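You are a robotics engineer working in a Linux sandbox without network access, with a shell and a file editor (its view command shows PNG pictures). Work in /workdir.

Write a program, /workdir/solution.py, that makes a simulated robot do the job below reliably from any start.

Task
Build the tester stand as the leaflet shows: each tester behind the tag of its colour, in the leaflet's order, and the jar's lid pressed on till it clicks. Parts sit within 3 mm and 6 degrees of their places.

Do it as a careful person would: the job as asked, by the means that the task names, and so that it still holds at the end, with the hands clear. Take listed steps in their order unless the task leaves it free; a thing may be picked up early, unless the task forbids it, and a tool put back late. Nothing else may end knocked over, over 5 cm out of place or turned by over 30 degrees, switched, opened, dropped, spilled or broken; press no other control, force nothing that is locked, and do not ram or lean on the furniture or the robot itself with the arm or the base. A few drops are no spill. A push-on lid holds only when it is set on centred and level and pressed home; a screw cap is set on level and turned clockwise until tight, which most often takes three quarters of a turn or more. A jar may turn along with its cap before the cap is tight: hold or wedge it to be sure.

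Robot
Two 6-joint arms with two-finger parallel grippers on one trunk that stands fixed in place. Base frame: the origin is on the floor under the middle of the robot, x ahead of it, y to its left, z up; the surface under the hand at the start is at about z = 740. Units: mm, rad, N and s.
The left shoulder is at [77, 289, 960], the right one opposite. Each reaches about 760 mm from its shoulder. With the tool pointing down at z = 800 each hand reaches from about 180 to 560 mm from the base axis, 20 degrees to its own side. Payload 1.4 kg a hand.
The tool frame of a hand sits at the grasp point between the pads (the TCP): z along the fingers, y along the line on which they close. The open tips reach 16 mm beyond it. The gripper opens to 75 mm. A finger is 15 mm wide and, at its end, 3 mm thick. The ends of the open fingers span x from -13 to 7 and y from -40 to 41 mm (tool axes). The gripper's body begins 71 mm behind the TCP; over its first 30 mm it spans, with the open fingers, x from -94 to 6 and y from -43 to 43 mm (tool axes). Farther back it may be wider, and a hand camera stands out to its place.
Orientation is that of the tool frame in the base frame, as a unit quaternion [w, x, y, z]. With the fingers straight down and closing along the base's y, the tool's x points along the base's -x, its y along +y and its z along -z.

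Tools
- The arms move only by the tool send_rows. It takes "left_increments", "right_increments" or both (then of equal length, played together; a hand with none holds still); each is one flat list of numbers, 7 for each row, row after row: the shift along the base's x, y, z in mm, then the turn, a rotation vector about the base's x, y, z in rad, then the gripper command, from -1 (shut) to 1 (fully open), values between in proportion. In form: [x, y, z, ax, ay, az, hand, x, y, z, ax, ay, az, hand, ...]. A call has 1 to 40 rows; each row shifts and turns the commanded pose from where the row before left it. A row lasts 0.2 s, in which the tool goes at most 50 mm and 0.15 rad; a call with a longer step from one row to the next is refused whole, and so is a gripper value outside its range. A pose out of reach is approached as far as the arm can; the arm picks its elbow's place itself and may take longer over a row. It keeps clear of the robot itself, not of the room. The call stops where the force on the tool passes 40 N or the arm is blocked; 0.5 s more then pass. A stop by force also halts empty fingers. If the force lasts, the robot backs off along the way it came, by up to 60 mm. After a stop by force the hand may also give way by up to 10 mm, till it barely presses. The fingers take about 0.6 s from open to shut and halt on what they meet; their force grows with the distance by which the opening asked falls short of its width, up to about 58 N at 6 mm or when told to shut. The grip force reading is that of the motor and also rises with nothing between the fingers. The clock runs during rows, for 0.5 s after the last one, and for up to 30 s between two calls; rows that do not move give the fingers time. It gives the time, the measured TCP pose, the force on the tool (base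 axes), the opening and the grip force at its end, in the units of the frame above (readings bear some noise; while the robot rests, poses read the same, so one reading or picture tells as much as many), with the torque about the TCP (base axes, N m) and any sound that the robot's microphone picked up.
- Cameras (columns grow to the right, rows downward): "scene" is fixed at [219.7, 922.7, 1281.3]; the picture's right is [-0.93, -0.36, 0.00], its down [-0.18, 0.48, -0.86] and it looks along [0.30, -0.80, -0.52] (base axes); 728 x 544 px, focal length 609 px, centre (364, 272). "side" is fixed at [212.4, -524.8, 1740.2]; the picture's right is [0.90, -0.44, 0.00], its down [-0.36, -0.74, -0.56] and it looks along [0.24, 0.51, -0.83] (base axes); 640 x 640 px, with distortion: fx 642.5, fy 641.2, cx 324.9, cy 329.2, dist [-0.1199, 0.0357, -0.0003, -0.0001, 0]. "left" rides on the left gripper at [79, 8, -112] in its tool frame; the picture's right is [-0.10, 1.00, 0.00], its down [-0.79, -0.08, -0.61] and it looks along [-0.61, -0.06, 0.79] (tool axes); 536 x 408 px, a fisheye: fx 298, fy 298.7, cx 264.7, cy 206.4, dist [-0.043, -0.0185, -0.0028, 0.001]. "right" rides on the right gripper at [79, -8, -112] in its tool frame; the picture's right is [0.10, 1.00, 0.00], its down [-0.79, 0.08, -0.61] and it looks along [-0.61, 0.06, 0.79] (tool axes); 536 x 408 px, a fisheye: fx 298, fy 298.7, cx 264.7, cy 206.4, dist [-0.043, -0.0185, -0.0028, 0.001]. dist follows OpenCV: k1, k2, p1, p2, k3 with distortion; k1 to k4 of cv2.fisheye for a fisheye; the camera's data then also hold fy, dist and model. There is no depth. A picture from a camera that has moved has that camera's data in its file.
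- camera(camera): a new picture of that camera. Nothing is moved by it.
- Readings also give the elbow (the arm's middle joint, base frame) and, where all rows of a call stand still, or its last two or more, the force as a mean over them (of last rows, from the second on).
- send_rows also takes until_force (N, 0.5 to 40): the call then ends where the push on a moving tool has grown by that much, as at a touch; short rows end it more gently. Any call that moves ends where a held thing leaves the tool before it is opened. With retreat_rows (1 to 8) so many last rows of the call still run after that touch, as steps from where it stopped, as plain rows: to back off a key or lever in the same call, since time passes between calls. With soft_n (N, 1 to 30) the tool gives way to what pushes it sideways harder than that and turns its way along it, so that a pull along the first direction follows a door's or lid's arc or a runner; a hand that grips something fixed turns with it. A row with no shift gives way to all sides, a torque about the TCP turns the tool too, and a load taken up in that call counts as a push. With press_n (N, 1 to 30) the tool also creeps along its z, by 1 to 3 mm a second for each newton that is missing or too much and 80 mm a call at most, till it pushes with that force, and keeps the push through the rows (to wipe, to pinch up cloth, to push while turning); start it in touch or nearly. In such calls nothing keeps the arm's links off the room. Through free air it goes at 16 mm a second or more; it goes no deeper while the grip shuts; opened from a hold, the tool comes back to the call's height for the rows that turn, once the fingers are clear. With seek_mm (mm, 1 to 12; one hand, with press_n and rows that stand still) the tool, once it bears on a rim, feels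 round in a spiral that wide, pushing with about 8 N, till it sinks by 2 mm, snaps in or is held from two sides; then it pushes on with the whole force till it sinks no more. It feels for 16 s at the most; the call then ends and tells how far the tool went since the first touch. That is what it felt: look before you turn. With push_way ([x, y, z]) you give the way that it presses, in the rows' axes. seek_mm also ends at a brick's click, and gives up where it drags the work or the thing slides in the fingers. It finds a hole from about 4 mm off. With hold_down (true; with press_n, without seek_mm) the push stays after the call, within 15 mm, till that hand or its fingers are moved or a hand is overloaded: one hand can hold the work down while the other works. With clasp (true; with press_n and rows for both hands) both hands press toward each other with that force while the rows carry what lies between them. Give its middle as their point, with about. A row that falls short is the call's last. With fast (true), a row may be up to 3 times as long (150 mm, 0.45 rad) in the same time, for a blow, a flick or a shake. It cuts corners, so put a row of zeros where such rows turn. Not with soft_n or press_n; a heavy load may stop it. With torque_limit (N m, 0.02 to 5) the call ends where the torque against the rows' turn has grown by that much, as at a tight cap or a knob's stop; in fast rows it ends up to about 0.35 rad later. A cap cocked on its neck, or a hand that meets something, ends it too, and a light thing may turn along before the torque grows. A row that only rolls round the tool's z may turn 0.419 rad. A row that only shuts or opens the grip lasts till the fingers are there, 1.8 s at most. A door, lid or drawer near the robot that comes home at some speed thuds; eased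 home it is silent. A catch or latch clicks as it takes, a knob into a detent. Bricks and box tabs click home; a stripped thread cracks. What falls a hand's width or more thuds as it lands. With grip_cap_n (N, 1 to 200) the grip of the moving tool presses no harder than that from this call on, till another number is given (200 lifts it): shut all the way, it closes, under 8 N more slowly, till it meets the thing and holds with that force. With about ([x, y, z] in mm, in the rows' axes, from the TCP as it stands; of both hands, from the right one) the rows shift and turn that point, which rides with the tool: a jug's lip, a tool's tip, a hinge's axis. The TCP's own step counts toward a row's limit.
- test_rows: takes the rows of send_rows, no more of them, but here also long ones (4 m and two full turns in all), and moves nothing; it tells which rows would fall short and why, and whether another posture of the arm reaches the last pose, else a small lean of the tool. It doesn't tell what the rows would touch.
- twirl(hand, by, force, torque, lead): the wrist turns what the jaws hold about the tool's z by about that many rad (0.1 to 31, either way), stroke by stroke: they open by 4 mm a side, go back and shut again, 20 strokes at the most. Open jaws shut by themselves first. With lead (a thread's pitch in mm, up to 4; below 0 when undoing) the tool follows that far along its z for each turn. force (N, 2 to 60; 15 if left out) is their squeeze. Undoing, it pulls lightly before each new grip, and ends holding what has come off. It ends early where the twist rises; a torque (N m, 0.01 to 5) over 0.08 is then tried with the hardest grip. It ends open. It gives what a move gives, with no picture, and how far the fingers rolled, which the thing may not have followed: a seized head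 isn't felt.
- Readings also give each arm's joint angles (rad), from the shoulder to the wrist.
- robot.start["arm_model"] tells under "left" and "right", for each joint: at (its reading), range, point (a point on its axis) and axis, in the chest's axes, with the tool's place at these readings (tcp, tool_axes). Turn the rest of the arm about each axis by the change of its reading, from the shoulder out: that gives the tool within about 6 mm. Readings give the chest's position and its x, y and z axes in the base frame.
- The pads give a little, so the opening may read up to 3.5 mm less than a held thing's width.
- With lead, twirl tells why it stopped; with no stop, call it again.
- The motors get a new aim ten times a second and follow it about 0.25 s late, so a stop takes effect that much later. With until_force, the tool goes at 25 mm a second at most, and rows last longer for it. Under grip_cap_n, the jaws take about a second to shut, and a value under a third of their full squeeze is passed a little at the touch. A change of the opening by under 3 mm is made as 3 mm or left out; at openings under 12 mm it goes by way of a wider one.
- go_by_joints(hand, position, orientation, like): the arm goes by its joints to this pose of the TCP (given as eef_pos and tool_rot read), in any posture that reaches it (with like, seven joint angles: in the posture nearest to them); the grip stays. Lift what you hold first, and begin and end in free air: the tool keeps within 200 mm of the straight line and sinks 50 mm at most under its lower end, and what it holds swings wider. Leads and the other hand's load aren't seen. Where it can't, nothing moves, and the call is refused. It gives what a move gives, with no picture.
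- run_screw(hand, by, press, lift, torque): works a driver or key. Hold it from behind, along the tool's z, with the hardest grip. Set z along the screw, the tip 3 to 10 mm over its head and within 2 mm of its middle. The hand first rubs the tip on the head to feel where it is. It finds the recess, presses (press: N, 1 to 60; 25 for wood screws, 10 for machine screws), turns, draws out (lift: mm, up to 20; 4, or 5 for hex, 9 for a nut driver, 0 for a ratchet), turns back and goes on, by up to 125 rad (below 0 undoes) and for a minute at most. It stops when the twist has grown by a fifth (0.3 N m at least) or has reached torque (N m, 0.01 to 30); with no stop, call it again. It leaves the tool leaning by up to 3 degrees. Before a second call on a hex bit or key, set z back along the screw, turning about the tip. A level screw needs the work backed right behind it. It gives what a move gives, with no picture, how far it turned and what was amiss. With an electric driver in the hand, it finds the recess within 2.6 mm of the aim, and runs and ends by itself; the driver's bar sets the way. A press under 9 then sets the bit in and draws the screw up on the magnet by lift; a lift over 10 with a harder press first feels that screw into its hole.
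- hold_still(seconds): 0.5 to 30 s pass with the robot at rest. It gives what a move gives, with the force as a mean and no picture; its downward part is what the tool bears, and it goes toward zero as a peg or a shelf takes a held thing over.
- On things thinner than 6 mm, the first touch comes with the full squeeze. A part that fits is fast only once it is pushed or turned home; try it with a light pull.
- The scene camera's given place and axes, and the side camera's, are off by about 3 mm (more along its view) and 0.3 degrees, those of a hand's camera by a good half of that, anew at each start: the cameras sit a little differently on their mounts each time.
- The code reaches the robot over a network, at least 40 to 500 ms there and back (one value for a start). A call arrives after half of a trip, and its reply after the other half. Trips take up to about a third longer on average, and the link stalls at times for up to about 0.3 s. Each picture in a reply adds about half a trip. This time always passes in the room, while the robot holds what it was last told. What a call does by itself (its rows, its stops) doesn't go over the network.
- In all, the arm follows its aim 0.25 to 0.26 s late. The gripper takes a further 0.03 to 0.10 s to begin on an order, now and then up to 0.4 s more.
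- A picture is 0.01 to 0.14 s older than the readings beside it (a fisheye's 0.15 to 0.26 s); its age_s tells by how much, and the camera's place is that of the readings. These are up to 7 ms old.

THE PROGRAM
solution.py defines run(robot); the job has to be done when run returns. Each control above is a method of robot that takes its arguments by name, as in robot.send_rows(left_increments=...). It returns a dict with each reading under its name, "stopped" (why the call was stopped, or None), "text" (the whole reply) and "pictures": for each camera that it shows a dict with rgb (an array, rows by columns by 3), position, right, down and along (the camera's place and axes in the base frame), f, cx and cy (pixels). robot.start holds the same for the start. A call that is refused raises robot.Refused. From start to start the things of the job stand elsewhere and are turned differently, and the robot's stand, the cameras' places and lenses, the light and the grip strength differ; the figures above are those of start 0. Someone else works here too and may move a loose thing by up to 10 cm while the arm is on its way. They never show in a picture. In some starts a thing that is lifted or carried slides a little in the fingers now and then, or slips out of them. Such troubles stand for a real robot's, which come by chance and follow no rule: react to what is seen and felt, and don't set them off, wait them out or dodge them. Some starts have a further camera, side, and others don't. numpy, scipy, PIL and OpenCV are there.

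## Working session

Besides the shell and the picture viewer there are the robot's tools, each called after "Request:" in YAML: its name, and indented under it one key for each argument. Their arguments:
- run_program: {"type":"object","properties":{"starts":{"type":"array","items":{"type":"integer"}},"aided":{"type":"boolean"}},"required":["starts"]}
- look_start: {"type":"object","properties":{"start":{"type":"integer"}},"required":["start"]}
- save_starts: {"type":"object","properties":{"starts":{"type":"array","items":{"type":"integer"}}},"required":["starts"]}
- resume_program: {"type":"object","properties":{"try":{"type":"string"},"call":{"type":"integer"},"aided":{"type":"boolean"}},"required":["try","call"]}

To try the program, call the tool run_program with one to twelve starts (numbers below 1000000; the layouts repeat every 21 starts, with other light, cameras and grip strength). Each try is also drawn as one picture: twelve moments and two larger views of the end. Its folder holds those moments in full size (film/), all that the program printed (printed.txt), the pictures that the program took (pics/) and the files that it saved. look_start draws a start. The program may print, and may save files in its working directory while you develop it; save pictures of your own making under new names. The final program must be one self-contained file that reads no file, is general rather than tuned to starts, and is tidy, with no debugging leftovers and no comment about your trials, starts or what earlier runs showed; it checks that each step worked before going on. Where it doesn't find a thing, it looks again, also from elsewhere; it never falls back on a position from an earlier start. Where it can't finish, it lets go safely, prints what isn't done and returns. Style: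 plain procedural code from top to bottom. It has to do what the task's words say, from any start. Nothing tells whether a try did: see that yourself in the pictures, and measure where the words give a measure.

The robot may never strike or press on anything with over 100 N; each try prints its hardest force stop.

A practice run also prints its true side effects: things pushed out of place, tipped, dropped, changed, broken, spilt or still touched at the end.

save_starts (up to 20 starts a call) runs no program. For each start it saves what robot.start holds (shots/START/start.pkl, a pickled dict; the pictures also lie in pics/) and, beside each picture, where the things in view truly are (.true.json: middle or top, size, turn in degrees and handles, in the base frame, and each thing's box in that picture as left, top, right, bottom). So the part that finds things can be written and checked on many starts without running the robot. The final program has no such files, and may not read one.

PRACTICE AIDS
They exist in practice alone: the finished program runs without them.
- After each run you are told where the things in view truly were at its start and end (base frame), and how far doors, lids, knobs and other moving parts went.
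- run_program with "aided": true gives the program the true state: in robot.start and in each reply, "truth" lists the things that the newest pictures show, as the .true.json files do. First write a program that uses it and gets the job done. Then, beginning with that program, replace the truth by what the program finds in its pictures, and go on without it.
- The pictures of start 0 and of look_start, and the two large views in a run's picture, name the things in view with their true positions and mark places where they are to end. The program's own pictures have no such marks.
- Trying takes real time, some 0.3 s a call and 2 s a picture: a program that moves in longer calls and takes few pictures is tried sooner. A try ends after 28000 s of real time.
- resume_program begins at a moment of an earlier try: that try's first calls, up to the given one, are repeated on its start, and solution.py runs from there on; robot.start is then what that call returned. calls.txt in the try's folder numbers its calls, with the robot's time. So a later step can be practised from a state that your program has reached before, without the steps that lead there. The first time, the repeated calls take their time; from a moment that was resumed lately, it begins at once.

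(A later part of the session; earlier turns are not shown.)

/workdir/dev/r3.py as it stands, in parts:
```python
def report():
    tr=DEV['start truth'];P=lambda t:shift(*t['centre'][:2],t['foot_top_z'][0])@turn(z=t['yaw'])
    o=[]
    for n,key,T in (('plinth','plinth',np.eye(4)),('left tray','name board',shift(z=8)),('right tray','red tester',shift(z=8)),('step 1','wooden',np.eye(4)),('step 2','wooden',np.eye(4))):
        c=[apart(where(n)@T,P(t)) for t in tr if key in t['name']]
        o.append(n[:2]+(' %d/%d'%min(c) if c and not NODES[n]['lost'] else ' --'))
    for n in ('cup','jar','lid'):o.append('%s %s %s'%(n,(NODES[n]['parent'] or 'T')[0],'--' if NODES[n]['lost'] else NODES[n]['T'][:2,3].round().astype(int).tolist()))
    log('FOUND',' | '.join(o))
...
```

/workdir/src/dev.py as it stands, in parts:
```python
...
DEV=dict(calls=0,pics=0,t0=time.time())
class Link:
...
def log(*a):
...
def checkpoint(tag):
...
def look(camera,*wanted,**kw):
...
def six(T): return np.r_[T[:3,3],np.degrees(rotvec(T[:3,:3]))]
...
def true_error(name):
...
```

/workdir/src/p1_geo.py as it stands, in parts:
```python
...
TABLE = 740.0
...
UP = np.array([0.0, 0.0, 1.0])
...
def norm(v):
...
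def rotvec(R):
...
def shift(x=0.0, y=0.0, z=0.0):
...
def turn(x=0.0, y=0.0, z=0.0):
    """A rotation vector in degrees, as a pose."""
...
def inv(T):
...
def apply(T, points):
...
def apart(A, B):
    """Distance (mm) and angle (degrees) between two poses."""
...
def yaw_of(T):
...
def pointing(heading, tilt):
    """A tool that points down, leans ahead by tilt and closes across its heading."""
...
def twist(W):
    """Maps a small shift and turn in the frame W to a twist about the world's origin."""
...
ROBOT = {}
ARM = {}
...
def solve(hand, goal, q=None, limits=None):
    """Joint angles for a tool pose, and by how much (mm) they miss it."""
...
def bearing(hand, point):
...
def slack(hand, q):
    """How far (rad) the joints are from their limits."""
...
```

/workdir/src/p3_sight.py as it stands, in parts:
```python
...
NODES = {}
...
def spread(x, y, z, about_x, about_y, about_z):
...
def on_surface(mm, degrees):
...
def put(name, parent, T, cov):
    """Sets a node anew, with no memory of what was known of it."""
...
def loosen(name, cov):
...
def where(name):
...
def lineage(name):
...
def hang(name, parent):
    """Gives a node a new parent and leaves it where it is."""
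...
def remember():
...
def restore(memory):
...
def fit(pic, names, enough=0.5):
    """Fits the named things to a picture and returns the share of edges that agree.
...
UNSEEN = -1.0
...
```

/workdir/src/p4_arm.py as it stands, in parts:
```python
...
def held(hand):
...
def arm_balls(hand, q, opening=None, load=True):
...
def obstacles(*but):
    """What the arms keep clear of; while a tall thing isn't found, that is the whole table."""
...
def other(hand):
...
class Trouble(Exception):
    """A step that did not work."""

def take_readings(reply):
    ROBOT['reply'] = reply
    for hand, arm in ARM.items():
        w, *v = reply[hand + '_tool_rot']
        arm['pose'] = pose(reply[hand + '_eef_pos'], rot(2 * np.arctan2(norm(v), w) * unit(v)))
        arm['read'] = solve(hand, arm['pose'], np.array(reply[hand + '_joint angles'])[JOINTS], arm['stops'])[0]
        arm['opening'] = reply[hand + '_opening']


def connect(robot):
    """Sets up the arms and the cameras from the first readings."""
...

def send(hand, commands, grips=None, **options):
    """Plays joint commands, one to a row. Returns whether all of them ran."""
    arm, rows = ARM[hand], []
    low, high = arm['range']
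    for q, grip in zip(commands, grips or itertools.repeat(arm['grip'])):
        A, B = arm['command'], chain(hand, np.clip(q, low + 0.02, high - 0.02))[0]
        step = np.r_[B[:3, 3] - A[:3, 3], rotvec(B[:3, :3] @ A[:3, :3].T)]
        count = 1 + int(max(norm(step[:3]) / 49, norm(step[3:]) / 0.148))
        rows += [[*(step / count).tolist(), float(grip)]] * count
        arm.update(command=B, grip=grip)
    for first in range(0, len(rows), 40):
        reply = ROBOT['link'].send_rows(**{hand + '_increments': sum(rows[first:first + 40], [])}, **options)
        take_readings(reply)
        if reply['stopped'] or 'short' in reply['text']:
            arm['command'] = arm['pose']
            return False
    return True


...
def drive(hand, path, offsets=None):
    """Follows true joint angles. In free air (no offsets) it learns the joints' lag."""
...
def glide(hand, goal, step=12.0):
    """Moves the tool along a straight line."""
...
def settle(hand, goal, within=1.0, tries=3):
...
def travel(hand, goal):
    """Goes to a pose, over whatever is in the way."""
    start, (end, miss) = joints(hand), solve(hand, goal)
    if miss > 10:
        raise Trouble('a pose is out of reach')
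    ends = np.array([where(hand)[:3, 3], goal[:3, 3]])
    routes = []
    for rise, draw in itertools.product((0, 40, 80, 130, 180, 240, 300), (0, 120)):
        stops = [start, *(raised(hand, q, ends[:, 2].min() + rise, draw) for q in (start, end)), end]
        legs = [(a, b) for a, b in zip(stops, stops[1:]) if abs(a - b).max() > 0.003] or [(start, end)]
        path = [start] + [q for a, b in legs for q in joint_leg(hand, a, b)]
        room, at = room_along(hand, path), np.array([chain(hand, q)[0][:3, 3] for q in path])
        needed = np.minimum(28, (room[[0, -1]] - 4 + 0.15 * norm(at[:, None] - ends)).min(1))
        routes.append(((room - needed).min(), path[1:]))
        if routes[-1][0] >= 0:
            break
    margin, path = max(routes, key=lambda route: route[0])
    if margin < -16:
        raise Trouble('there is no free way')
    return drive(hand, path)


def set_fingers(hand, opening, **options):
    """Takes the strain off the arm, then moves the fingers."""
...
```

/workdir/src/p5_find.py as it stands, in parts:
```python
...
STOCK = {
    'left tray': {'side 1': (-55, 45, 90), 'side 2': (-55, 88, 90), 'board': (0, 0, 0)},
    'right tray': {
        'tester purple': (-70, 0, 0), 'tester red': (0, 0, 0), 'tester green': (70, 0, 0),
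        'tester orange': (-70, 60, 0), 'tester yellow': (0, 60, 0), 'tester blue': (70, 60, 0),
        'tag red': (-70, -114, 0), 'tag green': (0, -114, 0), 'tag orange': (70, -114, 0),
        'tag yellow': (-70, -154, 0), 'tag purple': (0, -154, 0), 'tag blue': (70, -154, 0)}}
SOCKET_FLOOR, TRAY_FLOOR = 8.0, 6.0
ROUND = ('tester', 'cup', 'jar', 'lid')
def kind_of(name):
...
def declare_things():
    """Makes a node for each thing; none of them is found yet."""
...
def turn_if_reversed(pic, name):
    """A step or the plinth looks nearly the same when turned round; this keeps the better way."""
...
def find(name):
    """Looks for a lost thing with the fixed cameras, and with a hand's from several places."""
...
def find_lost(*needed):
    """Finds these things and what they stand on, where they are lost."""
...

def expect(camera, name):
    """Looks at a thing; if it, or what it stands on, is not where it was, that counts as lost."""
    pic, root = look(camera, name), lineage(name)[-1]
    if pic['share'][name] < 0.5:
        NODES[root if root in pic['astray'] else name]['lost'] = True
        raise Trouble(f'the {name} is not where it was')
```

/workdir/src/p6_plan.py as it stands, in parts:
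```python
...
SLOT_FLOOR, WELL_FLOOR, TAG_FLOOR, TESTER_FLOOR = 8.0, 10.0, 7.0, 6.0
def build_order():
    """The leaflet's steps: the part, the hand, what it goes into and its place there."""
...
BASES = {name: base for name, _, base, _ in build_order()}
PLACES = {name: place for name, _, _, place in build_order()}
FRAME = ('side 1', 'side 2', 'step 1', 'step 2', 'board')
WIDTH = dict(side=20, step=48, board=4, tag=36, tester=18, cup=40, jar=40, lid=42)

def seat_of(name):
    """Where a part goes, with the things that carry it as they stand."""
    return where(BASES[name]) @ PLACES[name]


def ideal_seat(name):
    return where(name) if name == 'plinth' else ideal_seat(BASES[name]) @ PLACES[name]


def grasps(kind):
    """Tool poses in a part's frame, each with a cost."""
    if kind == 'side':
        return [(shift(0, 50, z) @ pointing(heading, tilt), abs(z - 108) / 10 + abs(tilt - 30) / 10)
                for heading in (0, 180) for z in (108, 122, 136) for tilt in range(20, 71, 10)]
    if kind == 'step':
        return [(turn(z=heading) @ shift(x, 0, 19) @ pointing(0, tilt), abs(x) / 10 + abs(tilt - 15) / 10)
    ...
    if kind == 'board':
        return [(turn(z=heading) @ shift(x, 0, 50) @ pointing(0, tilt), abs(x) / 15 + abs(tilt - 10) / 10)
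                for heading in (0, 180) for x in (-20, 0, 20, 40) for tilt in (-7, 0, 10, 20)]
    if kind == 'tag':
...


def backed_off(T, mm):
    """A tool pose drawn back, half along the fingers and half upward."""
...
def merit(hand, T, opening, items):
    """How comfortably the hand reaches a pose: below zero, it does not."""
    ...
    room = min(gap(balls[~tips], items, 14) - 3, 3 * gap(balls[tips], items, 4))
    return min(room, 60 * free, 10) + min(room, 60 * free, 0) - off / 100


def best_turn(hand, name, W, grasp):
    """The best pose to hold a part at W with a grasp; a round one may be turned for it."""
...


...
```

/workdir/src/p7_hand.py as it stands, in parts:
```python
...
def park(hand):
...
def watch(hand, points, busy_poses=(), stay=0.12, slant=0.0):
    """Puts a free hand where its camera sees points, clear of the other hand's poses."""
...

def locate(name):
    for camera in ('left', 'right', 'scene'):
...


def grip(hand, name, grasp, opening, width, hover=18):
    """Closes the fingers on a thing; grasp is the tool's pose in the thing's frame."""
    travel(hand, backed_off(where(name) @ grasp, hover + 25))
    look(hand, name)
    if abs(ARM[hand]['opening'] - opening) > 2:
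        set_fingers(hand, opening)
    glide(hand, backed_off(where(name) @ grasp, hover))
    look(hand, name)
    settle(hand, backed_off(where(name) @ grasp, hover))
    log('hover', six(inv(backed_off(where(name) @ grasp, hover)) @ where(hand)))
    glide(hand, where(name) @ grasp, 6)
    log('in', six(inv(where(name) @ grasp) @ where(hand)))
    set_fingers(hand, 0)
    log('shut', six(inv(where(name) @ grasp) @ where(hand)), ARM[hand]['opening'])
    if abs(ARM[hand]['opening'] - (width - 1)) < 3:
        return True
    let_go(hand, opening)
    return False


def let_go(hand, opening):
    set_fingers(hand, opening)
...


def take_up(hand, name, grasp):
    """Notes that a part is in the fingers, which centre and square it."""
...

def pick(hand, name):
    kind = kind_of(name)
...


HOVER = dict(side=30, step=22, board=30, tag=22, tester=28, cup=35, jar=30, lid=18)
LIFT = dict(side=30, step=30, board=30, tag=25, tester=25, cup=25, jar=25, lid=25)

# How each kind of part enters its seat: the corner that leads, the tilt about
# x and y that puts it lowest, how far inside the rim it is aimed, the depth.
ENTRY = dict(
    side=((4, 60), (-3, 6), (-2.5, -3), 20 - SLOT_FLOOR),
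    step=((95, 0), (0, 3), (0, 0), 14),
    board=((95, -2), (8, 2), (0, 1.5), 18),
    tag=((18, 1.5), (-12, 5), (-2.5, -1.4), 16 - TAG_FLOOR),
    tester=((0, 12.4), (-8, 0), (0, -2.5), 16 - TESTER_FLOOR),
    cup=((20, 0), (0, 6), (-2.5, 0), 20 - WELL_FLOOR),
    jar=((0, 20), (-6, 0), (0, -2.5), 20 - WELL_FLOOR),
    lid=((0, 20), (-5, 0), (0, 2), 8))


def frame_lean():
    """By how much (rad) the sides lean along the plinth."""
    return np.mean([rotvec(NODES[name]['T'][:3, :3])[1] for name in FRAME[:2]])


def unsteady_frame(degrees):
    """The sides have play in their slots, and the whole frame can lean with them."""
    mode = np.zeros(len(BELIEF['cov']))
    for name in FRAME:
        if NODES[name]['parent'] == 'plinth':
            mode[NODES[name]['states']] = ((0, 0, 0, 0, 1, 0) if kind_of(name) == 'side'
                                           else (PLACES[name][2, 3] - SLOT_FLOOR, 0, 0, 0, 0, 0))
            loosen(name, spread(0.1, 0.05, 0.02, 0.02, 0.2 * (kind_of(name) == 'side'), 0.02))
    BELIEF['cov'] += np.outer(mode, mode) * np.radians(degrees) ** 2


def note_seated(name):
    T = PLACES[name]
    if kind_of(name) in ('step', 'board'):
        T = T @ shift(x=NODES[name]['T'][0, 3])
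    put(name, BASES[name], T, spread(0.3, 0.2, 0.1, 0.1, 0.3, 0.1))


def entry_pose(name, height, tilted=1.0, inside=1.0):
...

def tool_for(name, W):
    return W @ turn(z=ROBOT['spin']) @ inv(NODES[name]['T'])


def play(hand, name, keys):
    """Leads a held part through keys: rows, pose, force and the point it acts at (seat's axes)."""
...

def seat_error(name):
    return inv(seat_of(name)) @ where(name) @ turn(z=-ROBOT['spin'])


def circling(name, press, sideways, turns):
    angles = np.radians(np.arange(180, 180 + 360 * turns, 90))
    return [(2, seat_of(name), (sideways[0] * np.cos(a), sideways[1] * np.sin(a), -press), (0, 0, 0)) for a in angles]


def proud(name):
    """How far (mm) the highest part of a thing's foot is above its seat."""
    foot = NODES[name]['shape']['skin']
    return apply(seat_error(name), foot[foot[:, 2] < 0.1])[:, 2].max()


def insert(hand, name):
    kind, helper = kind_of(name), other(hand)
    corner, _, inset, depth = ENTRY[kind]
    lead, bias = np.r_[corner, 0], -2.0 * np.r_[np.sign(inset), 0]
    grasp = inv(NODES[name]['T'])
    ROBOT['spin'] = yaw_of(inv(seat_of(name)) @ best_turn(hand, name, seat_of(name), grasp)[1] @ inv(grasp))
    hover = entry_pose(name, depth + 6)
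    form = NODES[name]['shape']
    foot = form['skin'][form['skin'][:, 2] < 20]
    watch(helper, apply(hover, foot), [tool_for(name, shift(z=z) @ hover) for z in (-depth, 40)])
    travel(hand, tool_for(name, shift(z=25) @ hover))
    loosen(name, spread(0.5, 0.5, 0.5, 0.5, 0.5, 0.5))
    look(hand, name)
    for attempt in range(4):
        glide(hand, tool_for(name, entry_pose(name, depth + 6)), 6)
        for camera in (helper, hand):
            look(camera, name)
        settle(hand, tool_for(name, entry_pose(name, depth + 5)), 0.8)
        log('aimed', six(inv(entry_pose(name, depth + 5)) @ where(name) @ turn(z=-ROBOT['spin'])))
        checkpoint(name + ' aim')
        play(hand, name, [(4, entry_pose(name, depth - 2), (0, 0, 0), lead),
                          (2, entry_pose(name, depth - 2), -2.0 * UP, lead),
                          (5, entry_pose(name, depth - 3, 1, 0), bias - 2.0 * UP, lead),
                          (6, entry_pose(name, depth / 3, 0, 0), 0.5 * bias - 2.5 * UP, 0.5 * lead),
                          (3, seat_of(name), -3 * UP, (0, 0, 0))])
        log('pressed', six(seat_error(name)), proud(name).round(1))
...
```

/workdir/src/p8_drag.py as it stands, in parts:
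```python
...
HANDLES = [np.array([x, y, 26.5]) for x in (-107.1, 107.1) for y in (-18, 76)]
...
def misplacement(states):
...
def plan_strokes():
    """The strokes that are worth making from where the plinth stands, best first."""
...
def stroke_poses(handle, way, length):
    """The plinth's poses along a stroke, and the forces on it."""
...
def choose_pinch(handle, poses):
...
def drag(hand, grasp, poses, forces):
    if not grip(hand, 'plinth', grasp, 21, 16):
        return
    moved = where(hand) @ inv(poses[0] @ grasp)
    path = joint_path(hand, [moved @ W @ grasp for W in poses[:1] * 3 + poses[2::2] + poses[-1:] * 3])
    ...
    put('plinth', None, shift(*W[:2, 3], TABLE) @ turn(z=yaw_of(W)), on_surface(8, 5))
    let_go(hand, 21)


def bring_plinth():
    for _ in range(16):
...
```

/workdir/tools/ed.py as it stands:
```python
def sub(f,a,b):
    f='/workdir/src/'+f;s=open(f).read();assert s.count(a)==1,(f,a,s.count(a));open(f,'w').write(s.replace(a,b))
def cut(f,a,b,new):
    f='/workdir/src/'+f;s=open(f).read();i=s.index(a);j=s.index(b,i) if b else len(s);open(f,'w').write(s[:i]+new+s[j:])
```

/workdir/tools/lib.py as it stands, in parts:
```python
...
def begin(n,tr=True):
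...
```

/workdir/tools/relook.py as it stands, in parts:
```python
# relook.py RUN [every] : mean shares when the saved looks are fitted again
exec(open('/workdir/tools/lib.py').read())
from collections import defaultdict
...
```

View /workdir/viz/v.png

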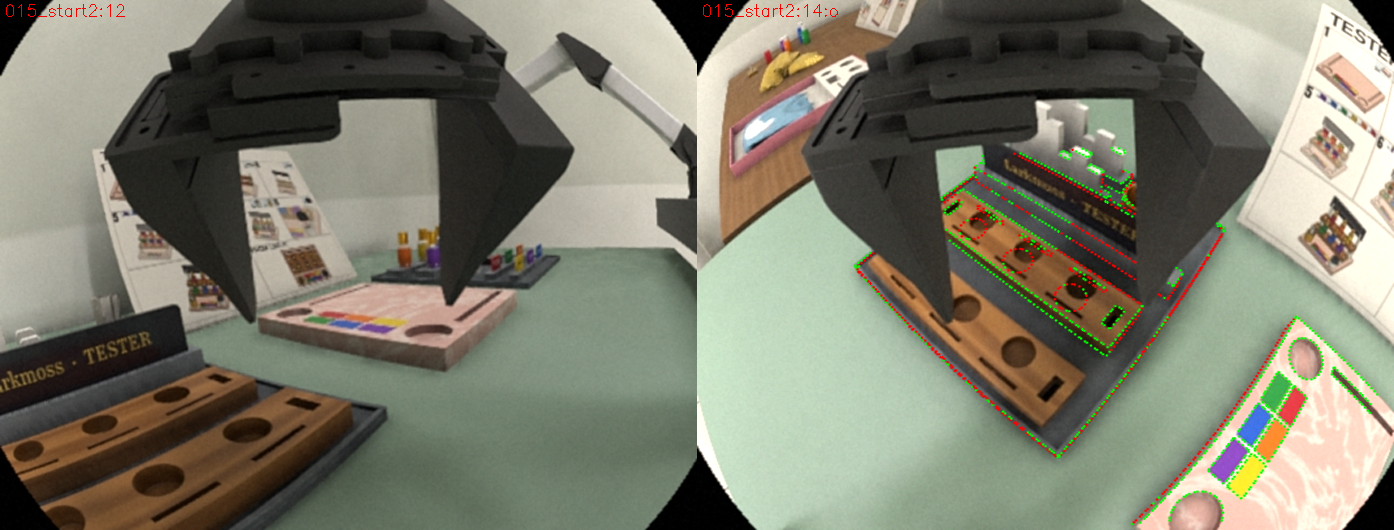

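```bash
cd /workdir && cat > /tmp/e6.py <<'E'
exec(open('/workdir/tools/ed.py').read())
# ---- arm: drops and stops
sub('p4_arm.py','''        take_readings(reply)
        if reply['stopped'] or 'short' in reply['text']:
            arm['command'] = arm['pose']
            return False
    return True
''','''        take_readings(reply)
        halted = reply['stopped'] or 'short' in reply['text']
        if halted:
            arm['command'] = arm['pose']
        check_hold(hand)
        if halted:
            return False
    return True
''')
sub('p4_arm.py','def send(hand, commands','''def check_hold(hand):
    """Notes when what the hand held has slipped out."""
    arm, name = ARM[hand], held(hand)
    if name and arm['opening'] < 0.8 * arm['hold'] - 0.5:
        W = where(name)
        put(name, None, shift(*W[:2, 3], TABLE) @ turn(z=yaw_of(W)), on_surface(1, 1))
        NODES[name]['lost'] = True
        raise Trouble(f'the {name} slipped out of the fingers')


def send(hand, commands''')
sub('p4_arm.py',"    return drive(hand, path)\n\n\ndef set_fingers","""    if not drive(hand, path) and apart(where(hand), goal)[0] > 25:
        raise Trouble('the arm was stopped on its way')


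def set_fingers""")
# ---- find
cut('p5_find.py','def expect(camera',None,'''def expect(camera, name):
    """Looks at a thing; if it, or what it stands on, is not where it was, that counts as lost."""
    pic, root = look(camera, name), lineage(name)[-1]
    if UNSEEN < pic['share'][name] < 0.5:
        NODES[root if root in pic['astray'] else name]['lost'] = True
        raise Trouble(f'the {name} is not where it was')
    return pic
''')
# ---- plan
cut('p6_plan.py','def seat_of(name):','def ideal_seat','''# How each kind of part enters its seat: the corner that leads, the tilt about
# x and y that puts it lowest, how far from the rim it is aimed, the depth.
ENTRY = dict(
    side=((4, 60), (-3, 6), (-3, -3.5), 20 - SLOT_FLOOR),
    step=((95, 0), (0, 3), (0, 0), 14),
    board=((0, -2), (8, 0), (0, 3.5), 28),
    tag=((18, 1.5), (-12, 5), (-3.5, -3.5), 16 - TAG_FLOOR),
    tester=((0, -12.4), (10, 0), (0, 4.5), 16 - TESTER_FLOOR),
    cup=((20, 0), (0, 6), (-5, 0), 20 - WELL_FLOOR),
    jar=((0, 20), (-6, 0), (0, -5), 20 - WELL_FLOOR),
    lid=((0, 20), (-6, 0), (0, 4), 10))


def frame_lean():
    """By how much (rad) the sides lean along the plinth."""
    return np.mean([rotvec(NODES[name]['T'][:3, :3])[1] for name in FRAME[:2]])


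def sway(name):
    """How far (mm) a part of the frame moves along the plinth as the sides lean by one rad."""
    return PLACES[name][2, 3] - SLOT_FLOOR if name in FRAME else 0.0


def seat_of(name):
    """Where a part goes, with the things that carry it as they stand."""
    return where(BASES[name]) @ shift(x=sway(name) and sway(name) * frame_lean()) @ PLACES[name]


def entry_pose(name, height, tilted=1.0, inside=1.0):
    """The part on its way in, with its leading corner at a height over the seat's floor."""
    corner, tilt, inset, _ = ENTRY[kind_of(name)]
    return (seat_of(name) @ shift(*np.add(corner, np.multiply(inset, inside)), height)
            @ turn(*np.multiply(tilt, tilted)) @ shift(*np.negative(corner)))


''')
sub('p6_plan.py',"min(room, 60 * free, 0) - off / 100","min(room, 60 * free, 0) - off / 100 - 8 * max(0, 0.9 - back[2], 0.9 - q[2])")
cut('p6_plan.py','def best_turn(',None,'''def best_turn(hand, name, poses, grasp):
    """The merit of holding a part at some poses with a grasp, and the turn that a round one gets for it."""
    kind, items, best = kind_of(name), obstacles(name), (-1000.0, 0.0)
    ahead = bearing(hand, poses[0][:3, 3]) - yaw_of(poses[0] @ grasp @ turn(y=180))
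    for spin in ahead + np.arange(-90, 91, 15) if kind in ROUND else [0.0]:
        worst = 100.0
        for W in poses:
            if worst > best[0]:
                worst = min(worst, merit(hand, W @ turn(z=spin) @ grasp, WIDTH[kind] + 9, items))
        best = max(best, (worst, spin))
    return best


def placing(hand, name, grasp):
    return best_turn(hand, name, [seat_of(name), entry_pose(name, ENTRY[kind_of(name)][3])], grasp)


def choose_grasp(hand, name):
    """The tool pose to pick a part with, so that it can also be put in its place."""
    options = []
    for grasp, cost in grasps(kind_of(name)):
        at_pick, spin = best_turn(hand, name, [where(name)], grasp)
        at_place = placing(hand, name, grasp)[0] if at_pick > -10 else -50
        options.append((min(at_pick, at_place) - cost, at_pick, at_place, turn(z=spin) @ grasp))
    return max(options, key=lambda option: option[0])
''')
# ---- hand
cut('p7_hand.py','def locate(name):','def let_go(','''def grip(hand, name, grasp, opening, width, hover=18):
    """Closes the fingers on a thing; grasp is the tool's pose in the thing's frame."""
    travel(hand, backed_off(where(name) @ grasp, hover + 25))
    if turn_if_reversed(expect(hand, name), name):
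        raise Trouble(f'the {name} lies the other way round')
    if abs(ARM[hand]['opening'] - opening) > 2:
        set_fingers(hand, opening)
    glide(hand, backed_off(where(name) @ grasp, hover))
    expect(hand, name)
    settle(hand, backed_off(where(name) @ grasp, hover))
    glide(hand, where(name) @ grasp, 6)
    set_fingers(hand, 0)
    log('shut', six(inv(where(name) @ grasp) @ where(hand)), ARM[hand]['opening'])
    ARM[hand]['hold'] = ARM[hand]['opening']
    if not max(1.0, width - 4) < ARM[hand]['hold'] < width + 2:
        let_go(hand, opening)
        loosen(name, on_surface(4, 3))
        raise Trouble(f'the fingers missed the {name}')


''')
cut('p7_hand.py','def pick(hand, name):','def unsteady_frame','''HOVER = dict(side=30, step=22, board=30, tag=22, tester=28, cup=35, jar=30, lid=18)


def pick(hand, name):
    kind = kind_of(name)
    score, at_pick, at_place, grasp = choose_grasp(hand, name)
    log('PICK', name, np.array([score, at_pick, at_place]), grasp[:3, 3], np.degrees(np.arccos(-grasp[2, 2])).round())
    grip(hand, name, grasp, WIDTH[kind] + 9, WIDTH[kind], HOVER[kind])
    take_up(hand, name, grasp)
    glide(hand, shift(z=ENTRY[kind][3] + 16) @ where(hand), 5)


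def see_held(camera, name):
    """Fits a held part anew, allowing for a slide between the fingers."""
    pic, tool = look(camera, name), np.kron(np.eye(2), NODES[name]['T'][:3, :3].T)
    slide = np.linalg.solve(twist(NODES[name]['T']), np.eye(6))
    for mm, degrees in ((2, 4), (6, 12)):
        if UNSEEN < pic['share'][name] < 0.85:
            memory = remember()
            loosen(name, slide @ spread(mm, 0.2, mm, 0.5, degrees, 0.5) @ slide.T)
            share = fit(pic, [name])
            if share > max(0.5, pic['share'][name] + 0.12):
                log('  SLID', name, round(share, 2), six(NODES[name]['T'] @ inv(memory[1][name]['T'])))
                pic['share'][name] = share
            else:
                restore(memory)
    return pic


''')
sub('p7_hand.py',", tool = look(camera, name), np.kron(np.eye(2), NODES[name]['T'][:3, :3].T)\n    slide = np.linalg.solve(twist(NODES[name]['T']), np.eye(6))",", slide = look(camera, name), twist(inv(NODES[name]['T']))")
sub('p7_hand.py',"""            mode[NODES[name]['states']] = ((0, 0, 0, 0, 1, 0) if kind_of(name) == 'side'
                                           else (PLACES[name][2, 3] - SLOT_FLOOR, 0, 0, 0, 0, 0))
""","""            mode[NODES[name]['states']] = sway(name), 0, 0, 0, kind_of(name) == 'side', 0
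""")
cut('p7_hand.py','def note_seated(name):','def tool_for','''def note_seated(name):
    put(name, BASES[name], inv(where(BASES[name])) @ seat_of(name), spread(0.3, 0.2, 0.1, 0.1, 0.3, 0.1))


''')
cut('p7_hand.py','def seat_error(name):',None,'''def seat_error(name):
    return inv(seat_of(name)) @ where(name) @ turn(z=-ROBOT['spin'])


def proud(name):
    """How far (mm) the highest part of a thing's foot is above its seat."""
    form = NODES[name]['shape']
    foot = form['skin'][form['skin'][:, 2] < form['low'][2] + 0.1]
    return apply(seat_error(name), foot)[:, 2].max() - form['low'][2]


def circling(name):
    """Keys that work a part home. The frame follows it, so the circles are as wide as its play."""
    play_x = 0.08 * sway(name) + 2 * (name in FRAME[2:])
    return [(2 + int(play_x / 4), seat_of(name) @ shift(x=play_x * np.cos(a)),
             (2.5 * np.cos(a), 2 * np.sin(a), -3), (0, 0, 0)) for a in np.radians(np.arange(180, 720, 90))]


def aim(hand, name, height):
    """Brings a held part just over its seat, by the pictures of both hands."""
    glide(hand, tool_for(name, entry_pose(name, height + 1)), 6)
    pics = [see_held(camera, name) for camera in (other(hand), hand)]
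    if all('plinth' in pic['astray'] for pic in pics):
        NODES['plinth']['lost'] = True
        raise Trouble('the stand is not where it was')
    settle(hand, tool_for(name, entry_pose(name, height)), 0.8)
    log('aimed', six(inv(entry_pose(name, height)) @ where(name) @ turn(z=-ROBOT['spin'])))


def feel_in(hand, name):
    """Sets the leading corner down, draws it against the rim, then rights the part and presses it."""
    corner, _, inset, depth = ENTRY[kind_of(name)]
    lead, bias = np.r_[corner, 0], -2.0 * np.r_[np.sign(inset), 0]
    home = seat_of(name), -3 * UP, (0, 0, 0)
    rim = depth - 10 * (name == 'board')
    play(hand, name, [(4, entry_pose(name, depth - 2), (0, 0, 0), lead),
                      (2, entry_pose(name, rim - 2), -2.0 * UP, lead),
                      (5, entry_pose(name, rim - 3, 1, 0), bias - 2.0 * UP, lead),
                      (6, entry_pose(name, depth / 3, 0, 0), 0.5 * bias - 2.5 * UP, 0.5 * lead), (3, *home)])
    log('pressed', six(seat_error(name)), proud(name).round(1))
    if proud(name) > 1:
        play(hand, name, [(1, *home), *circling(name), (3, *home)])
        log('wiggled', six(seat_error(name)), proud(name).round(1))
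    return proud(name) < 3.5


def insert(hand, name):
    depth, skin_points = ENTRY[kind_of(name)][3], NODES[name]['shape']['skin']
    ROBOT['spin'] = placing(hand, name, inv(NODES[name]['T']))[1]
    hover = entry_pose(name, depth + 6)
    watch(other(hand), apply(hover, skin_points[skin_points[:, 2] < 20]),
          [tool_for(name, shift(z=z) @ hover) for z in (-depth, 40)])
    travel(hand, tool_for(name, shift(z=25) @ hover))
    loosen(name, spread(0.5, 0.5, 0.5, 0.5, 0.5, 0.5))
    see_held(hand, name)
    for _ in range(3):
        aim(hand, name, depth + 5)
        checkpoint(name + ' aim')
        if feel_in(hand, name):
            play(hand, name, [(4, ideal_seat(name) @ shift(z=seat_error(name)[2, 3]), -0.5 * UP, (0, 0, 0))])
            return
        set_fingers(hand, 0)
        glide(hand, shift(z=depth + 6 - seat_error(name)[2, 3]) @ where(hand), 5)
        unsteady_frame(2)
        loosen(name, spread(0.5, 0.5, 0.5, 0.5, 0.5, 0.5))
    raise Trouble(f'the {name} does not go in')


def release(hand, name):
    """Lets go of a part in its seat and checks by the pictures that it sits there."""
    set_fingers(hand, 0)
    log('relaxed', six(seat_error(name)))
    hang(name, BASES[name])
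    loosen(name, spread(1, 1, 2, 1.5, 1.5, 1))
    let_go(hand, WIDTH[kind_of(name)] + 9)
    unsteady_frame(2)
    share = max(look(camera, name)['share'][name] for camera in (other(hand), hand))
    error = seat_error(name)
    log('DONE', name, six(error), 'lean', np.degrees(frame_lean()).round(1), true_error(name))
    if share < 0.5:
        NODES[name]['lost'] = True
        raise Trouble(f'the {name} is not where it was put')
    if norm(error[:2, 3]) > 3 or proud(name) > 2.8:
        raise Trouble(f'the {name} does not sit in its place')
    note_seated(name)
''')
# ---- drag
sub('p8_drag.py',"""    if not grip(hand, 'plinth', grasp, 21, 16):
        return
""","""    grip(hand, 'plinth', grasp, 21, 16)
""")
sub('p8_drag.py',"    let_go(hand, 21)\n","    let_go(hand, 21)\n    expect(hand, 'plinth')\n")
cut('p8_drag.py','def bring_plinth():',None,'''def stroke():
    """Makes the best stroke that a hand can reach; returns whether there was one."""
    for k, way, length in plan_strokes():
        poses, forces = stroke_poses(HANDLES[k], way, length)
        worst, hand, grasp = choose_pinch(HANDLES[k], poses)
        if worst > 1:
            log('STROKE', hand, k, length, six(poses[0])[[0, 1, 5]], six(poses[-1])[[0, 1, 5]])
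            park(other(hand))
            drag(hand, grasp, poses, forces)
            return True
    return False


def bring_plinth():
    for _ in range(20):
        try:
            find_lost('plinth')
            if not stroke():
                break
        except Trouble as why:
            log('TROUBLE', why)
    find_lost('plinth')
    if misplacement(np.array([[*where('plinth')[:2, 3], yaw_of(where('plinth'))]]))[0] > 12:
        raise Trouble('the plinth could not be brought within reach')
''')
open('/workdir/src/p9_job.py','w').write('''

# ----------------------------------------------------------------- the job

def build(hand, name):
    """Puts one part in its place, starting again from wherever a trouble leaves it."""
    for _ in range(6):
        try:
            find_lost(BASES[name], name)
            if not held(hand):
                pick(hand, name)
            insert(hand, name)
            release(hand, name)
            return
        except Trouble as why:
            log('TROUBLE', why)
            last = why
    raise last


def survey():
    for name in [name for name, node in NODES.items() if node['lost']]:
        find(name)
''')
E
python /tmp/e6.py; cat > dev/r5.py <<'E'
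def run(robot):
    DEV['start truth']=robot.start.get('truth')
    connect(Link(robot));declare_things()
    try:
        survey();report();checkpoint('found')
        bring_plinth();checkpoint('dragged')
        for name,hand,_,_ in build_order()[:-1]:
            build(hand,name);checkpoint(name)
    except Trouble as e:log('GAVE UP',e)
E
sed -n '1,/log(.FOUND/p' dev/r3.py >> src/dev.py; sed -i "s/^    tr=DEV\['start truth'\];P/    tr=DEV['start truth'] or [];P/" src/dev.py; ./b.sh dev/r5.py; cat > tools/t15.py <<'E'
# grasp merits for all layouts, with the plinth at a given pose
exec(open('/workdir/tools/lib.py').read())
x,y,a=map(float,sys.argv[1:4])
for n in map(int,sys.argv[4:]):
    begin(n);NODES['plinth']['T']=shift(x,y,TABLE)@turn(z=a);o=[];t=time.time()
    for k,p,xy in (('jar','right tray',(-40,-64)),('lid','right tray',(40,-64)),('cup','left tray',(105,68))):
        put(k,p,shift(*xy,6),on_surface(5,1));NODES[k]['lost']=False
    for name,hand,_,_ in build_order():
        s,a1,a2,g=choose_grasp(hand,name);o.append('%s %d/%d@%d'%(name[:2]+name[-1],a1,a2,round(np.degrees(np.arccos(-g[2,2])))));note_seated(name)
    print(n,' '.join(o),'%.0fs'%(time.time()-t),flush=True)
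E
python tools/t15.py 405 70 -30 0 2 6 9
```

```text
0 si1 9/9@40 si2 9/9@50 st1 1/9@0 st2 5/9@15 bod -5/0@10 tad 9/9@50 tae 9/9@50 taw 9/9@50 tan 9/9@30 tae 9/9@30 tae 9/9@30 ted 10/9@50 tee 10/9@50 tew 10/9@50 ten 10/9@30 tee 10/9@30 tee 10/9@30 cup 9/-1@30 jar 10/9@30 lid 10/9@40 5s
2 si1 9/9@50 si2 9/9@60 st1 2/9@0 st2 5/9@15 bod -40/-50@10 tad 8/9@50 tae 9/9@50 taw 5/9@50 tan 9/9@30 tae 9/9@30 tae 9/9@30 ted 10/9@50 tee 10/9@50 tew 10/9@50 ten 10/9@30 tee 10/9@40 tee 9/9@30 cup 9/-1@30 jar 10/9@30 lid 10/9@40 5s
6 si1 9/9@40 si2 9/9@50 st1 0/9@0 st2 5/9@15 bod 3/-29@7 tad 9/9@50 tae 9/9@50 taw 9/9@50 tan 9/9@30 tae 9/9@30 tae 9/9@30 ted 10/9@50 tee 10/9@50 tew 10/9@50 ten 10/9@30 tee 10/9@40 tee 10/9@30 cup 9/-1@30 jar 10/9@30 lid 10/9@40 5s
9 si1 9/9@30 si2 9/9@40 st1 2/9@0 st2 6/9@15 bod 9/9@10 tad 9/9@50 tae 9/9@50 taw 9/9@50 tan 9/9@30 tae 9/9@30 tae 9/9@30 ted 10/9@50 tee 10/9@50 tew 10/9@50 ten 10/9@30 tee 10/9@30 tee 10/9@30 cup 10/-1@30 jar 10/9@30 lid 10/9@40 5s
```

```bash
cd /workdir && cat > /tmp/t.py <<'E'
exec(open('/workdir/tools/lib.py').read())
begin(0);print(ARM['left']['range'],ARM['left']['base'])
print('pick: elbow angle(miss) for lean 0/4 ; x=0/40/70 ; tilt 0,10,20')
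for n in range(21):
    begin(n);o=[]
    for lean in (0,4):
      for x in (0,40,70):
        for tilt in (0,10,20):
            T=where('board')@shift(z=10)@turn(x=lean)@shift(z=-10)@shift(x,0,50)@pointing(0,tilt)
            q,m=solve('left',T);o.append('%4.1f'%q[2] if m<.5 else '%4d'%-m)
        o.append('|')
    print('%2d'%n,*o)
E
python /tmp/t.py
```

```text
[[-2.58 -1.54  0.3  -1.54  0.03 -2.06]
 [ 3.02  2.06  3.05  1.54  3.11  2.06]] [ 60.02 299.98 919.  ]
pick: elbow angle(miss) for lean 0/4 ; x=0/40/70 ; tilt 0,10,20
 0  0.6  0.5   -1 |  0.5  0.5  0.5 |  0.5  0.5  0.5 |  0.9  0.8  0.8 |  0.9  0.9  0.8 |  0.8  0.9  0.9 |
 1  0.6  0.5   -1 |  0.6  0.6  0.5 |  0.6  0.6  0.6 |  0.9  0.8  0.7 |  0.9  0.9  0.8 |  0.9  0.9  0.9 |
 2   -2  -20  -19 |  0.4   -3  -12 |  0.5  0.3   -9 |  0.7  0.5  -15 |  0.8  0.7  0.5 |  0.9  0.8  0.7 |
 3  1.1  1.0  0.8 |  1.2  1.1  1.0 |  1.2  1.2  1.1 |  1.3  1.2  1.0 |  1.4  1.3  1.2 |  1.4  1.3  1.3 |
 4  0.7  0.5   -4 |  0.7  0.6  0.5 |  0.7  0.7  0.6 |  0.9  0.8  0.7 |  1.0  0.9  0.8 |  1.0  1.0  0.9 |
 5  0.9  0.9  0.8 |  0.9  0.9  0.9 |  0.9  0.9  0.9 |  1.1  1.1  1.0 |  1.1  1.1  1.1 |  1.1  1.1  1.1 |
 6  0.5  -12  -10 |  0.6  0.5   -4 |  0.7  0.6  0.4 |  0.9  0.7  0.5 |  0.9  0.9  0.7 |  0.9  0.9  0.8 |
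 7  1.1  1.1  1.1 |  1.0  1.1  1.1 |  1.0  1.1  1.1 |  1.3  1.3  1.2 |  1.2  1.3  1.3 |  1.2  1.2  1.3 |
 8  0.8  0.6   -8 |  0.9  0.8  0.6 |  0.9  0.9  0.7 |  1.0  0.9  0.7 |  1.1  1.0  0.9 |  1.1  1.1  1.0 |
 9  1.0  1.0  1.0 |  0.9  1.0  1.0 |  0.9  0.9  1.0 |  1.2  1.2  1.1 |  1.1  1.2  1.2 |  1.1  1.1  1.2 |
10  0.5   -1  -10 |  0.6  0.5   -2 |  0.6  0.6  0.4 |  0.9  0.7  0.6 |  0.9  0.8  0.7 |  0.9  0.9  0.8 |
11  0.7  0.5   -7 |  0.8  0.7  0.5 |  0.9  0.8  0.7 |  1.0  0.8  0.6 |  1.0  1.0  0.8 |  1.1  1.0  0.9 |
12  1.1  1.0  0.8 |  1.2  1.1  1.0 |  1.3  1.2  1.1 |  1.3  1.2  1.0 |  1.4  1.3  1.2 |  1.4  1.3  1.3 |
13  0.4   -1  -12 |  0.4  0.4   -1 |  0.3  0.4  0.4 |  0.8  0.8  0.7 |  0.8  0.8  0.8 |  0.8  0.8  0.8 |
14  0.8  0.8  0.6 |  0.9  0.8  0.8 |  0.9  0.9  0.8 |  1.1  1.0  0.9 |  1.1  1.1  1.0 |  1.1  1.1  1.0 |
15  0.4  -16  -14 |  0.6  0.3   -8 |  0.6  0.5   -1 |  0.8  0.7  0.3 |  0.9  0.8  0.7 |  0.9  0.9  0.8 |
16  0.8  0.8  0.7 |  0.8  0.8  0.8 |  0.8  0.8  0.8 |  1.1  1.0  1.0 |  1.0  1.1  1.0 |  1.0  1.0  1.1 |
17  0.8  0.7  0.5 |  0.9  0.8  0.7 |  0.9  0.8  0.8 |  1.0  1.0  0.8 |  1.1  1.0  0.9 |  1.1  1.1  1.0 |
18   -6  -27  -27 |   -1   -7  -18 |  0.4   -3  -13 |  0.6   -2  -21 |  0.7  0.6   -3 |  0.8  0.7  0.5 |
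19  1.0  0.9  0.7 |  1.0  1.0  0.9 |  1.0  1.0  0.9 |  1.2  1.1  1.0 |  1.2  1.2  1.1 |  1.2  1.2  1.1 |
20  0.8  0.7  0.6 |  0.8  0.8  0.7 |  0.7  0.8  0.8 |  1.0  1.0  0.9 |  1.0  1.0  1.0 |  1.0  1.0  1.0 |
```

```bash
cd /workdir && cat > /tmp/t.py <<'E'
exec(open('/workdir/tools/lib.py').read())
begin(0)
print('place: min slack over seat / entry+6, for tilt 0,10,20 ; x=0 | 40 | 70')
for x,y,a in ((405,70,-30),(405,70,-10),(405,70,-55),(370,70,-30),(370,130,-30),(440,70,-30),(405,10,-30),(405,130,-30),(370,130,-55)):
    NODES['plinth']['T']=shift(x,y,TABLE)@turn(z=a)
    for n in FRAME[:4]:note_seated(n)
    o=[]
    for gx in (0,40,70):
        for tilt in (0,10,20):
            g=shift(gx,0,50)@pointing(0,tilt);r=[solve('left',W@g) for W in (seat_of('board'),entry_pose('board',36))]
            o.append('%5.2f,e%.1f'%(min(slack('left',q) for q,m in r),r[1][0][2]) if max(m for q,m in r)<.5 else '%10d'%-max(m for q,m in r))
        o.append('|')
    print((x,y,a),*o)
E
python /tmp/t.py
```

```text
place: min slack over seat / entry+6, for tilt 0,10,20 ; x=0 | 40 | 70
(405, 70, -30)         -1  0.30,e1.1  0.58,e1.4 |        -58  0.15,e0.8  0.50,e1.2 |        -45        -14  0.40,e0.9 |
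(405, 70, -10)  0.01,e0.9  0.28,e1.2  0.53,e1.5 |        -14  0.17,e0.9  0.47,e1.3 |        -62  0.00,e0.5  0.40,e1.1 |
(405, 70, -55)         -3  0.28,e1.0  0.55,e1.3 |        -38  0.08,e0.5  0.46,e1.0 |        -37        -14  0.35,e0.8 |
(370, 70, -30)  0.10,e1.1  0.36,e1.4  0.62,e1.6 |         -6  0.27,e1.1  0.56,e1.4 |        -59  0.14,e0.8  0.49,e1.2 |
(370, 130, -30)  0.19,e1.3  0.43,e1.5  0.66,e1.7 |  0.07,e1.0  0.35,e1.3  0.61,e1.5 |         -6  0.27,e1.0  0.57,e1.4 |
(440, 70, -30)        -15  0.20,e0.9  0.52,e1.2 |        -44        -13  0.40,e0.9 |        -50        -27  0.14,e0.4 |
(405, 10, -30)        -16  0.17,e0.9  0.50,e1.2 |        -48        -18  0.38,e0.9 |        -52        -25  0.14,e0.4 |
(405, 130, -30)  0.10,e1.0  0.37,e1.3  0.63,e1.6 |         -6  0.27,e1.0  0.56,e1.3 |        -51  0.13,e0.7  0.49,e1.1 |
(370, 130, -55)  0.21,e1.2  0.43,e1.4  0.63,e1.6 |  0.09,e0.9  0.36,e1.2  0.59,e1.4 |         -5  0.27,e1.0  0.55,e1.3 |
```

```bash
cd /workdir && cat > /tmp/e7.py <<'E'
exec(open('/workdir/tools/ed.py').read())
sub('p6_plan.py',"for x in (-20, 0, 20, 40) for tilt in (-7, 0, 10, 20)]","for x in (0, 20, 40) for tilt in (0, 5, 10, 20)]")
sub('p6_plan.py',"[seat_of(name), entry_pose(name, ENTRY[kind_of(name)][3])]","[seat_of(name), entry_pose(name, min(12, ENTRY[kind_of(name)][3]))]")
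cut('p6_plan.py','def choose_grasp(',None,'''def choose_grasp(hand, name):
    """A grasp with which a part can be both picked and placed, and the lean that the part gets by it."""
    options = []
    for (grasp, cost), lean in itertools.product(grasps(kind_of(name)), (0, 1.8, 3) if name == 'board' else [0]):
        leaning = shift(z=10) @ turn(x=lean) @ shift(z=-10)
        at_pick, spin = best_turn(hand, name, [where(name) @ leaning], grasp)
        at_place = placing(hand, name, grasp)[0] if at_pick > -10 else -50
        options.append((min(at_pick, at_place) - cost - lean ** 2 / 2, turn(z=spin) @ grasp, leaning, at_pick, at_place))
    return max(options, key=lambda option: option[0])
''')
cut('p7_hand.py','    score, at_pick, at_place, grasp = choose','def see_held','''    score, grasp, leaning, at_pick, at_place = choose_grasp(hand, name)
    log('PICK', name, np.array([score, at_pick, at_place]), grasp[:3, 3], np.degrees(np.arccos(-grasp[2, 2])).round())
    grip(hand, name, leaning @ grasp, WIDTH[kind] + 9, WIDTH[kind], HOVER[kind])
    NODES[name]['T'] = NODES[name]['T'] @ leaning
    take_up(hand, name, grasp)
    glide(hand, shift(z=ENTRY[kind][3] + 14) @ where(hand), 5)


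''')
sub('p7_hand.py',"    travel(hand, tool_for(name, shift(z=25) @ hover))\n","    above = tool_for(name, shift(z=25) @ hover)\n    travel(hand, above if solve(hand, above)[1] < 1 else shift(z=-13) @ above)\n")
E
python /tmp/e7.py; sed -i 's/s,a1,a2,g=choose_grasp(hand,name)/s,g,le,a1,a2=choose_grasp(hand,name)/' tools/t15.py; cat > /tmp/t.py <<'E'
exec(open('/workdir/tools/lib.py').read())
for n in (0,2,6,10,13,15,18):
  for x,y,a in ((400,80,-30),(425,45,-40)):
    begin(n);NODES['plinth']['T']=shift(x,y,TABLE)@turn(z=a)
    for k in FRAME[:4]:note_seated(k)
    s,g,le,a1,a2=choose_grasp('left','board');print(n,'%.0f/%.0f x%d t%d l%.1f'%(a1,a2,g[0,3],round(np.degrees(np.arccos(-g[2,2]))),six(le)[3]),end=' | ')
  print()
begin(0);NODES['plinth']['T']=shift(400,80,TABLE)@turn(z=-30)
for k,_,_,_ in build_order()[:17]:note_seated(k)
for tilt in (0,20,30,40,50):
    o=[]
    for h in range(-60,150,15):
        T=seat_of('cup')@shift(z=52)@pointing(h,tilt);q,m=solve('left',T)
        o.append('%d:%s'%(h,'%d%s'%(merit('left',T,49,obstacles('cup')),worst(arm_balls('left',q,49,False))[0][1][:2]) if m<.5 else 'x'))
    print(tilt,*o)
E
python /tmp/t.py
```

```text
0 7/10 x0 t5 l1.8 | 0 6/7 x0 t10 l1.8 | 
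2 5/4 x20 t5 l3.0 | 2 -7/-10 x20 t10 l3.0 | 
6 7/10 x0 t5 l3.0 | 6 4/7 x0 t10 l3.0 | 
10 4/10 x0 t5 l1.8 | 10 6/7 x0 t10 l3.0 | 
13 6/10 x0 t10 l3.0 | 13 6/7 x0 t10 l3.0 | 
15 6/10 x0 t5 l3.0 | 15 -1/7 x0 t10 l3.0 | 
18 2/-12 x40 t5 l3.0 | 18 2/-38 x40 t5 l3.0 | 
0 -60:9st -45:6st -30:3st -15:0ta 0:-1ta 15:-17te 30:-34te 45:-23te 60:-22ta 75:-14te 90:-20te 105:-36te 120:x 135:x
20 -60:5ta -45:1ta -30:-2ta -15:0st 0:-19fu 15:-49fu 30:-57fu 45:-57fu 60:-36fu 75:0fu 90:6te 105:x 120:x 135:x
30 -60:0te -45:-3ta -30:-4ta -15:-1st 0:-45fu 15:-78fu 30:-92fu 45:-86fu 60:-62fu 75:-20fu 90:0st 105:x 120:x 135:x
40 -60:-10ta -45:-11ta -30:-4ta -15:-12st 0:-61fu 15:-63fu 30:-69fu 45:-69fu 60:-61fu 75:-35fu 90:x 105:x 120:x 135:x
50 -60:-20ta -45:-13ta -30:-4st -15:-3st 0:-35fu 15:-56fu 30:-60fu 45:-60fu 60:-40fu 75:-16fu 90:x 105:x 120:x 135:x
```

```bash
cd /workdir && cat > /tmp/e8.py <<'E'
exec(open('/workdir/tools/ed.py').read())
sub('p6_plan.py',"np.arange(-90, 91, 15)","np.arange(-120, 121, 12)")
E
python /tmp/e8.py; cat > tools/t16.py <<'E'
# worst place merit over a grid of plinth poses, for one layout
exec(open('/workdir/tools/lib.py').read())
n=int(sys.argv[1]);begin(n)
for k,p,xy in (('jar','right tray',(-40,-64)),('lid','right tray',(40,-64)),('cup','left tray',(105,68))):
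    put(k,p,shift(*xy,6),on_surface(5,1));NODES[k]['lost']=False
NODES['plinth']['T']=shift(400,80,TABLE)@turn(z=-30);res={}
P=list(itertools.product((-60,-40,-20,0),(370,400,430),(50,90,130)))
for name,hand,_,_ in build_order():
    if name in ('side 1','side 2','step 1','step 2','board','tag red','tag yellow','tag green','tester red','tester yellow','cup','jar','lid'):
        NODES['plinth']['T']=shift(400,80,TABLE)@turn(z=-30);G=[]
        for g,c in grasps(kind_of(name)):
            m=max(best_turn(hand,name,[where(name)@shift(z=10)@turn(x=l)@shift(z=-10)],g)[0] for l in ((0,3) if name=='board' else (0,)))
            if m>0:G.append((m,g))
        G.sort(key=lambda g:-g[0]);print(name,len(G),sorted({int(round(np.degrees(np.arccos(-g[2,2])))) for m,g in G}),end='; ')
        for a,x,y in P:
            NODES['plinth']['T']=shift(x,y,TABLE)@turn(z=a);b=-99
            for m,g in G:
                if b<min(m,4):b=max(b,placing(hand,name,g)[0])
            if b<3:res.setdefault((a,x,y),[]).append('%s%d'%(name[:2]+name.split()[-1][0]*(' ' in name),b))
    note_seated(name)
print()
for a in (-60,-40,-20,0):
    for x in (370,400,430):print(a,x,' | '.join('%-24s'%' '.join(res.get((a,x,y),['ok'])) for y in (50,90,130)))
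E
python tools/t16.py 18 > /tmp/a & python tools/t16.py 13 > /tmp/b; wait; cat /tmp/a /tmp/b
```

```text
side 1 9 [50, 60, 70]; side 2 6 [60, 70]; step 1 15 [0, 10, 15, 25, 35]; step 2 15 [0, 10, 15, 25, 35]; board 3 [0, 5]; tag red 5 [10, 20, 30, 40, 50]; tag yellow 6 [0, 10, 20, 30, 40, 50]; tag green 6 [0, 10, 20, 30, 40, 50]; tester red 4 [20, 30, 40, 50]; tester yellow 3 [30, 40, 50]; cup 3 [30, 40, 50]; jar 6 [0, 10, 20, 30, 40, 50]; lid 6 [0, 10, 20, 30, 40, 50]; 
-60 370 bo-30 cu0                | bo-2 cu0                 | cu2                     
-60 400 bo-39                    | bo-23                    | bo-22                   
-60 430 bo-49                    | bo-40                    | bo-55                   
-40 370 bo-2 cu-1                | cu-3                     | cu-1                    
-40 400 bo-23 cu-1               | bo-21                    | bo0                     
-40 430 bo-39                    | bo-40                    | bo-30                   
-20 370 si2-55 bo1 cu-3          | si2-48 bo2 cu-2          | si2-53 cu-2             
-20 400 si2-6 bo-26 cu-3         | si2-19 bo0               | si2-19                  
-20 430 bo-50                    | bo-25                    | bo-15 tay-45            
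0 370 si2-83 cu-4              | si2-76 cu0               | si2-42 tay-5 cu-3       
0 400 si2-69 bo-10             | si2-69 tay0              | si2-68 bo2 tay-29       
0 430 si2-31 bo-22 tay-8       | si2-31 bo-25 tay-29      | si2-28 bo0 tay-43       
side 1 12 [40, 50, 60, 70]; side 2 9 [50, 60, 70]; step 1 10 [0, 10, 15, 25, 35]; step 2 20 [0, 10, 15, 25, 35]; board 20 [0, 5, 10, 20]; tag red 5 [10, 20, 30, 40, 50]; tag yellow 6 [0, 10, 20, 30, 40, 50]; tag green 6 [0, 10, 20, 30, 40, 50]; tester red 5 [0, 20, 30, 40, 50]; tester yellow 3 [30, 40, 50]; cup 3 [30, 40, 50]; jar 6 [0, 10, 20, 30, 40, 50]; lid 6 [0, 10, 20, 30, 40, 50]; 
-60 370 cu0                      | cu0                      | cu2                     
-60 400 ok                       | ok                       | ok                      
-60 430 ok                       | ok                       | ok                      
-40 370 cu-1                     | cu-3                     | cu-1                    
-40 400 cu-1                     | ok                       | ok                      
-40 430 ok                       | ok                       | ok                      
-20 370 si2-52 cu-3              | si2-47 cu-2              | si2-52 cu-2             
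-20 400 si2-6 cu-3               | si2-15                   | si2-16                  
-20 430 ok                       | ok                       | tay-45                  
0 370 si2-83 cu-4              | si2-76 cu0               | si2-42 tay-5 cu-3       
0 400 si2-69                   | si2-69 tay0              | si2-68 tay-29           
0 430 si2-31 tay-7             | si2-31 tay-29            | si2-28 tay-43           
```

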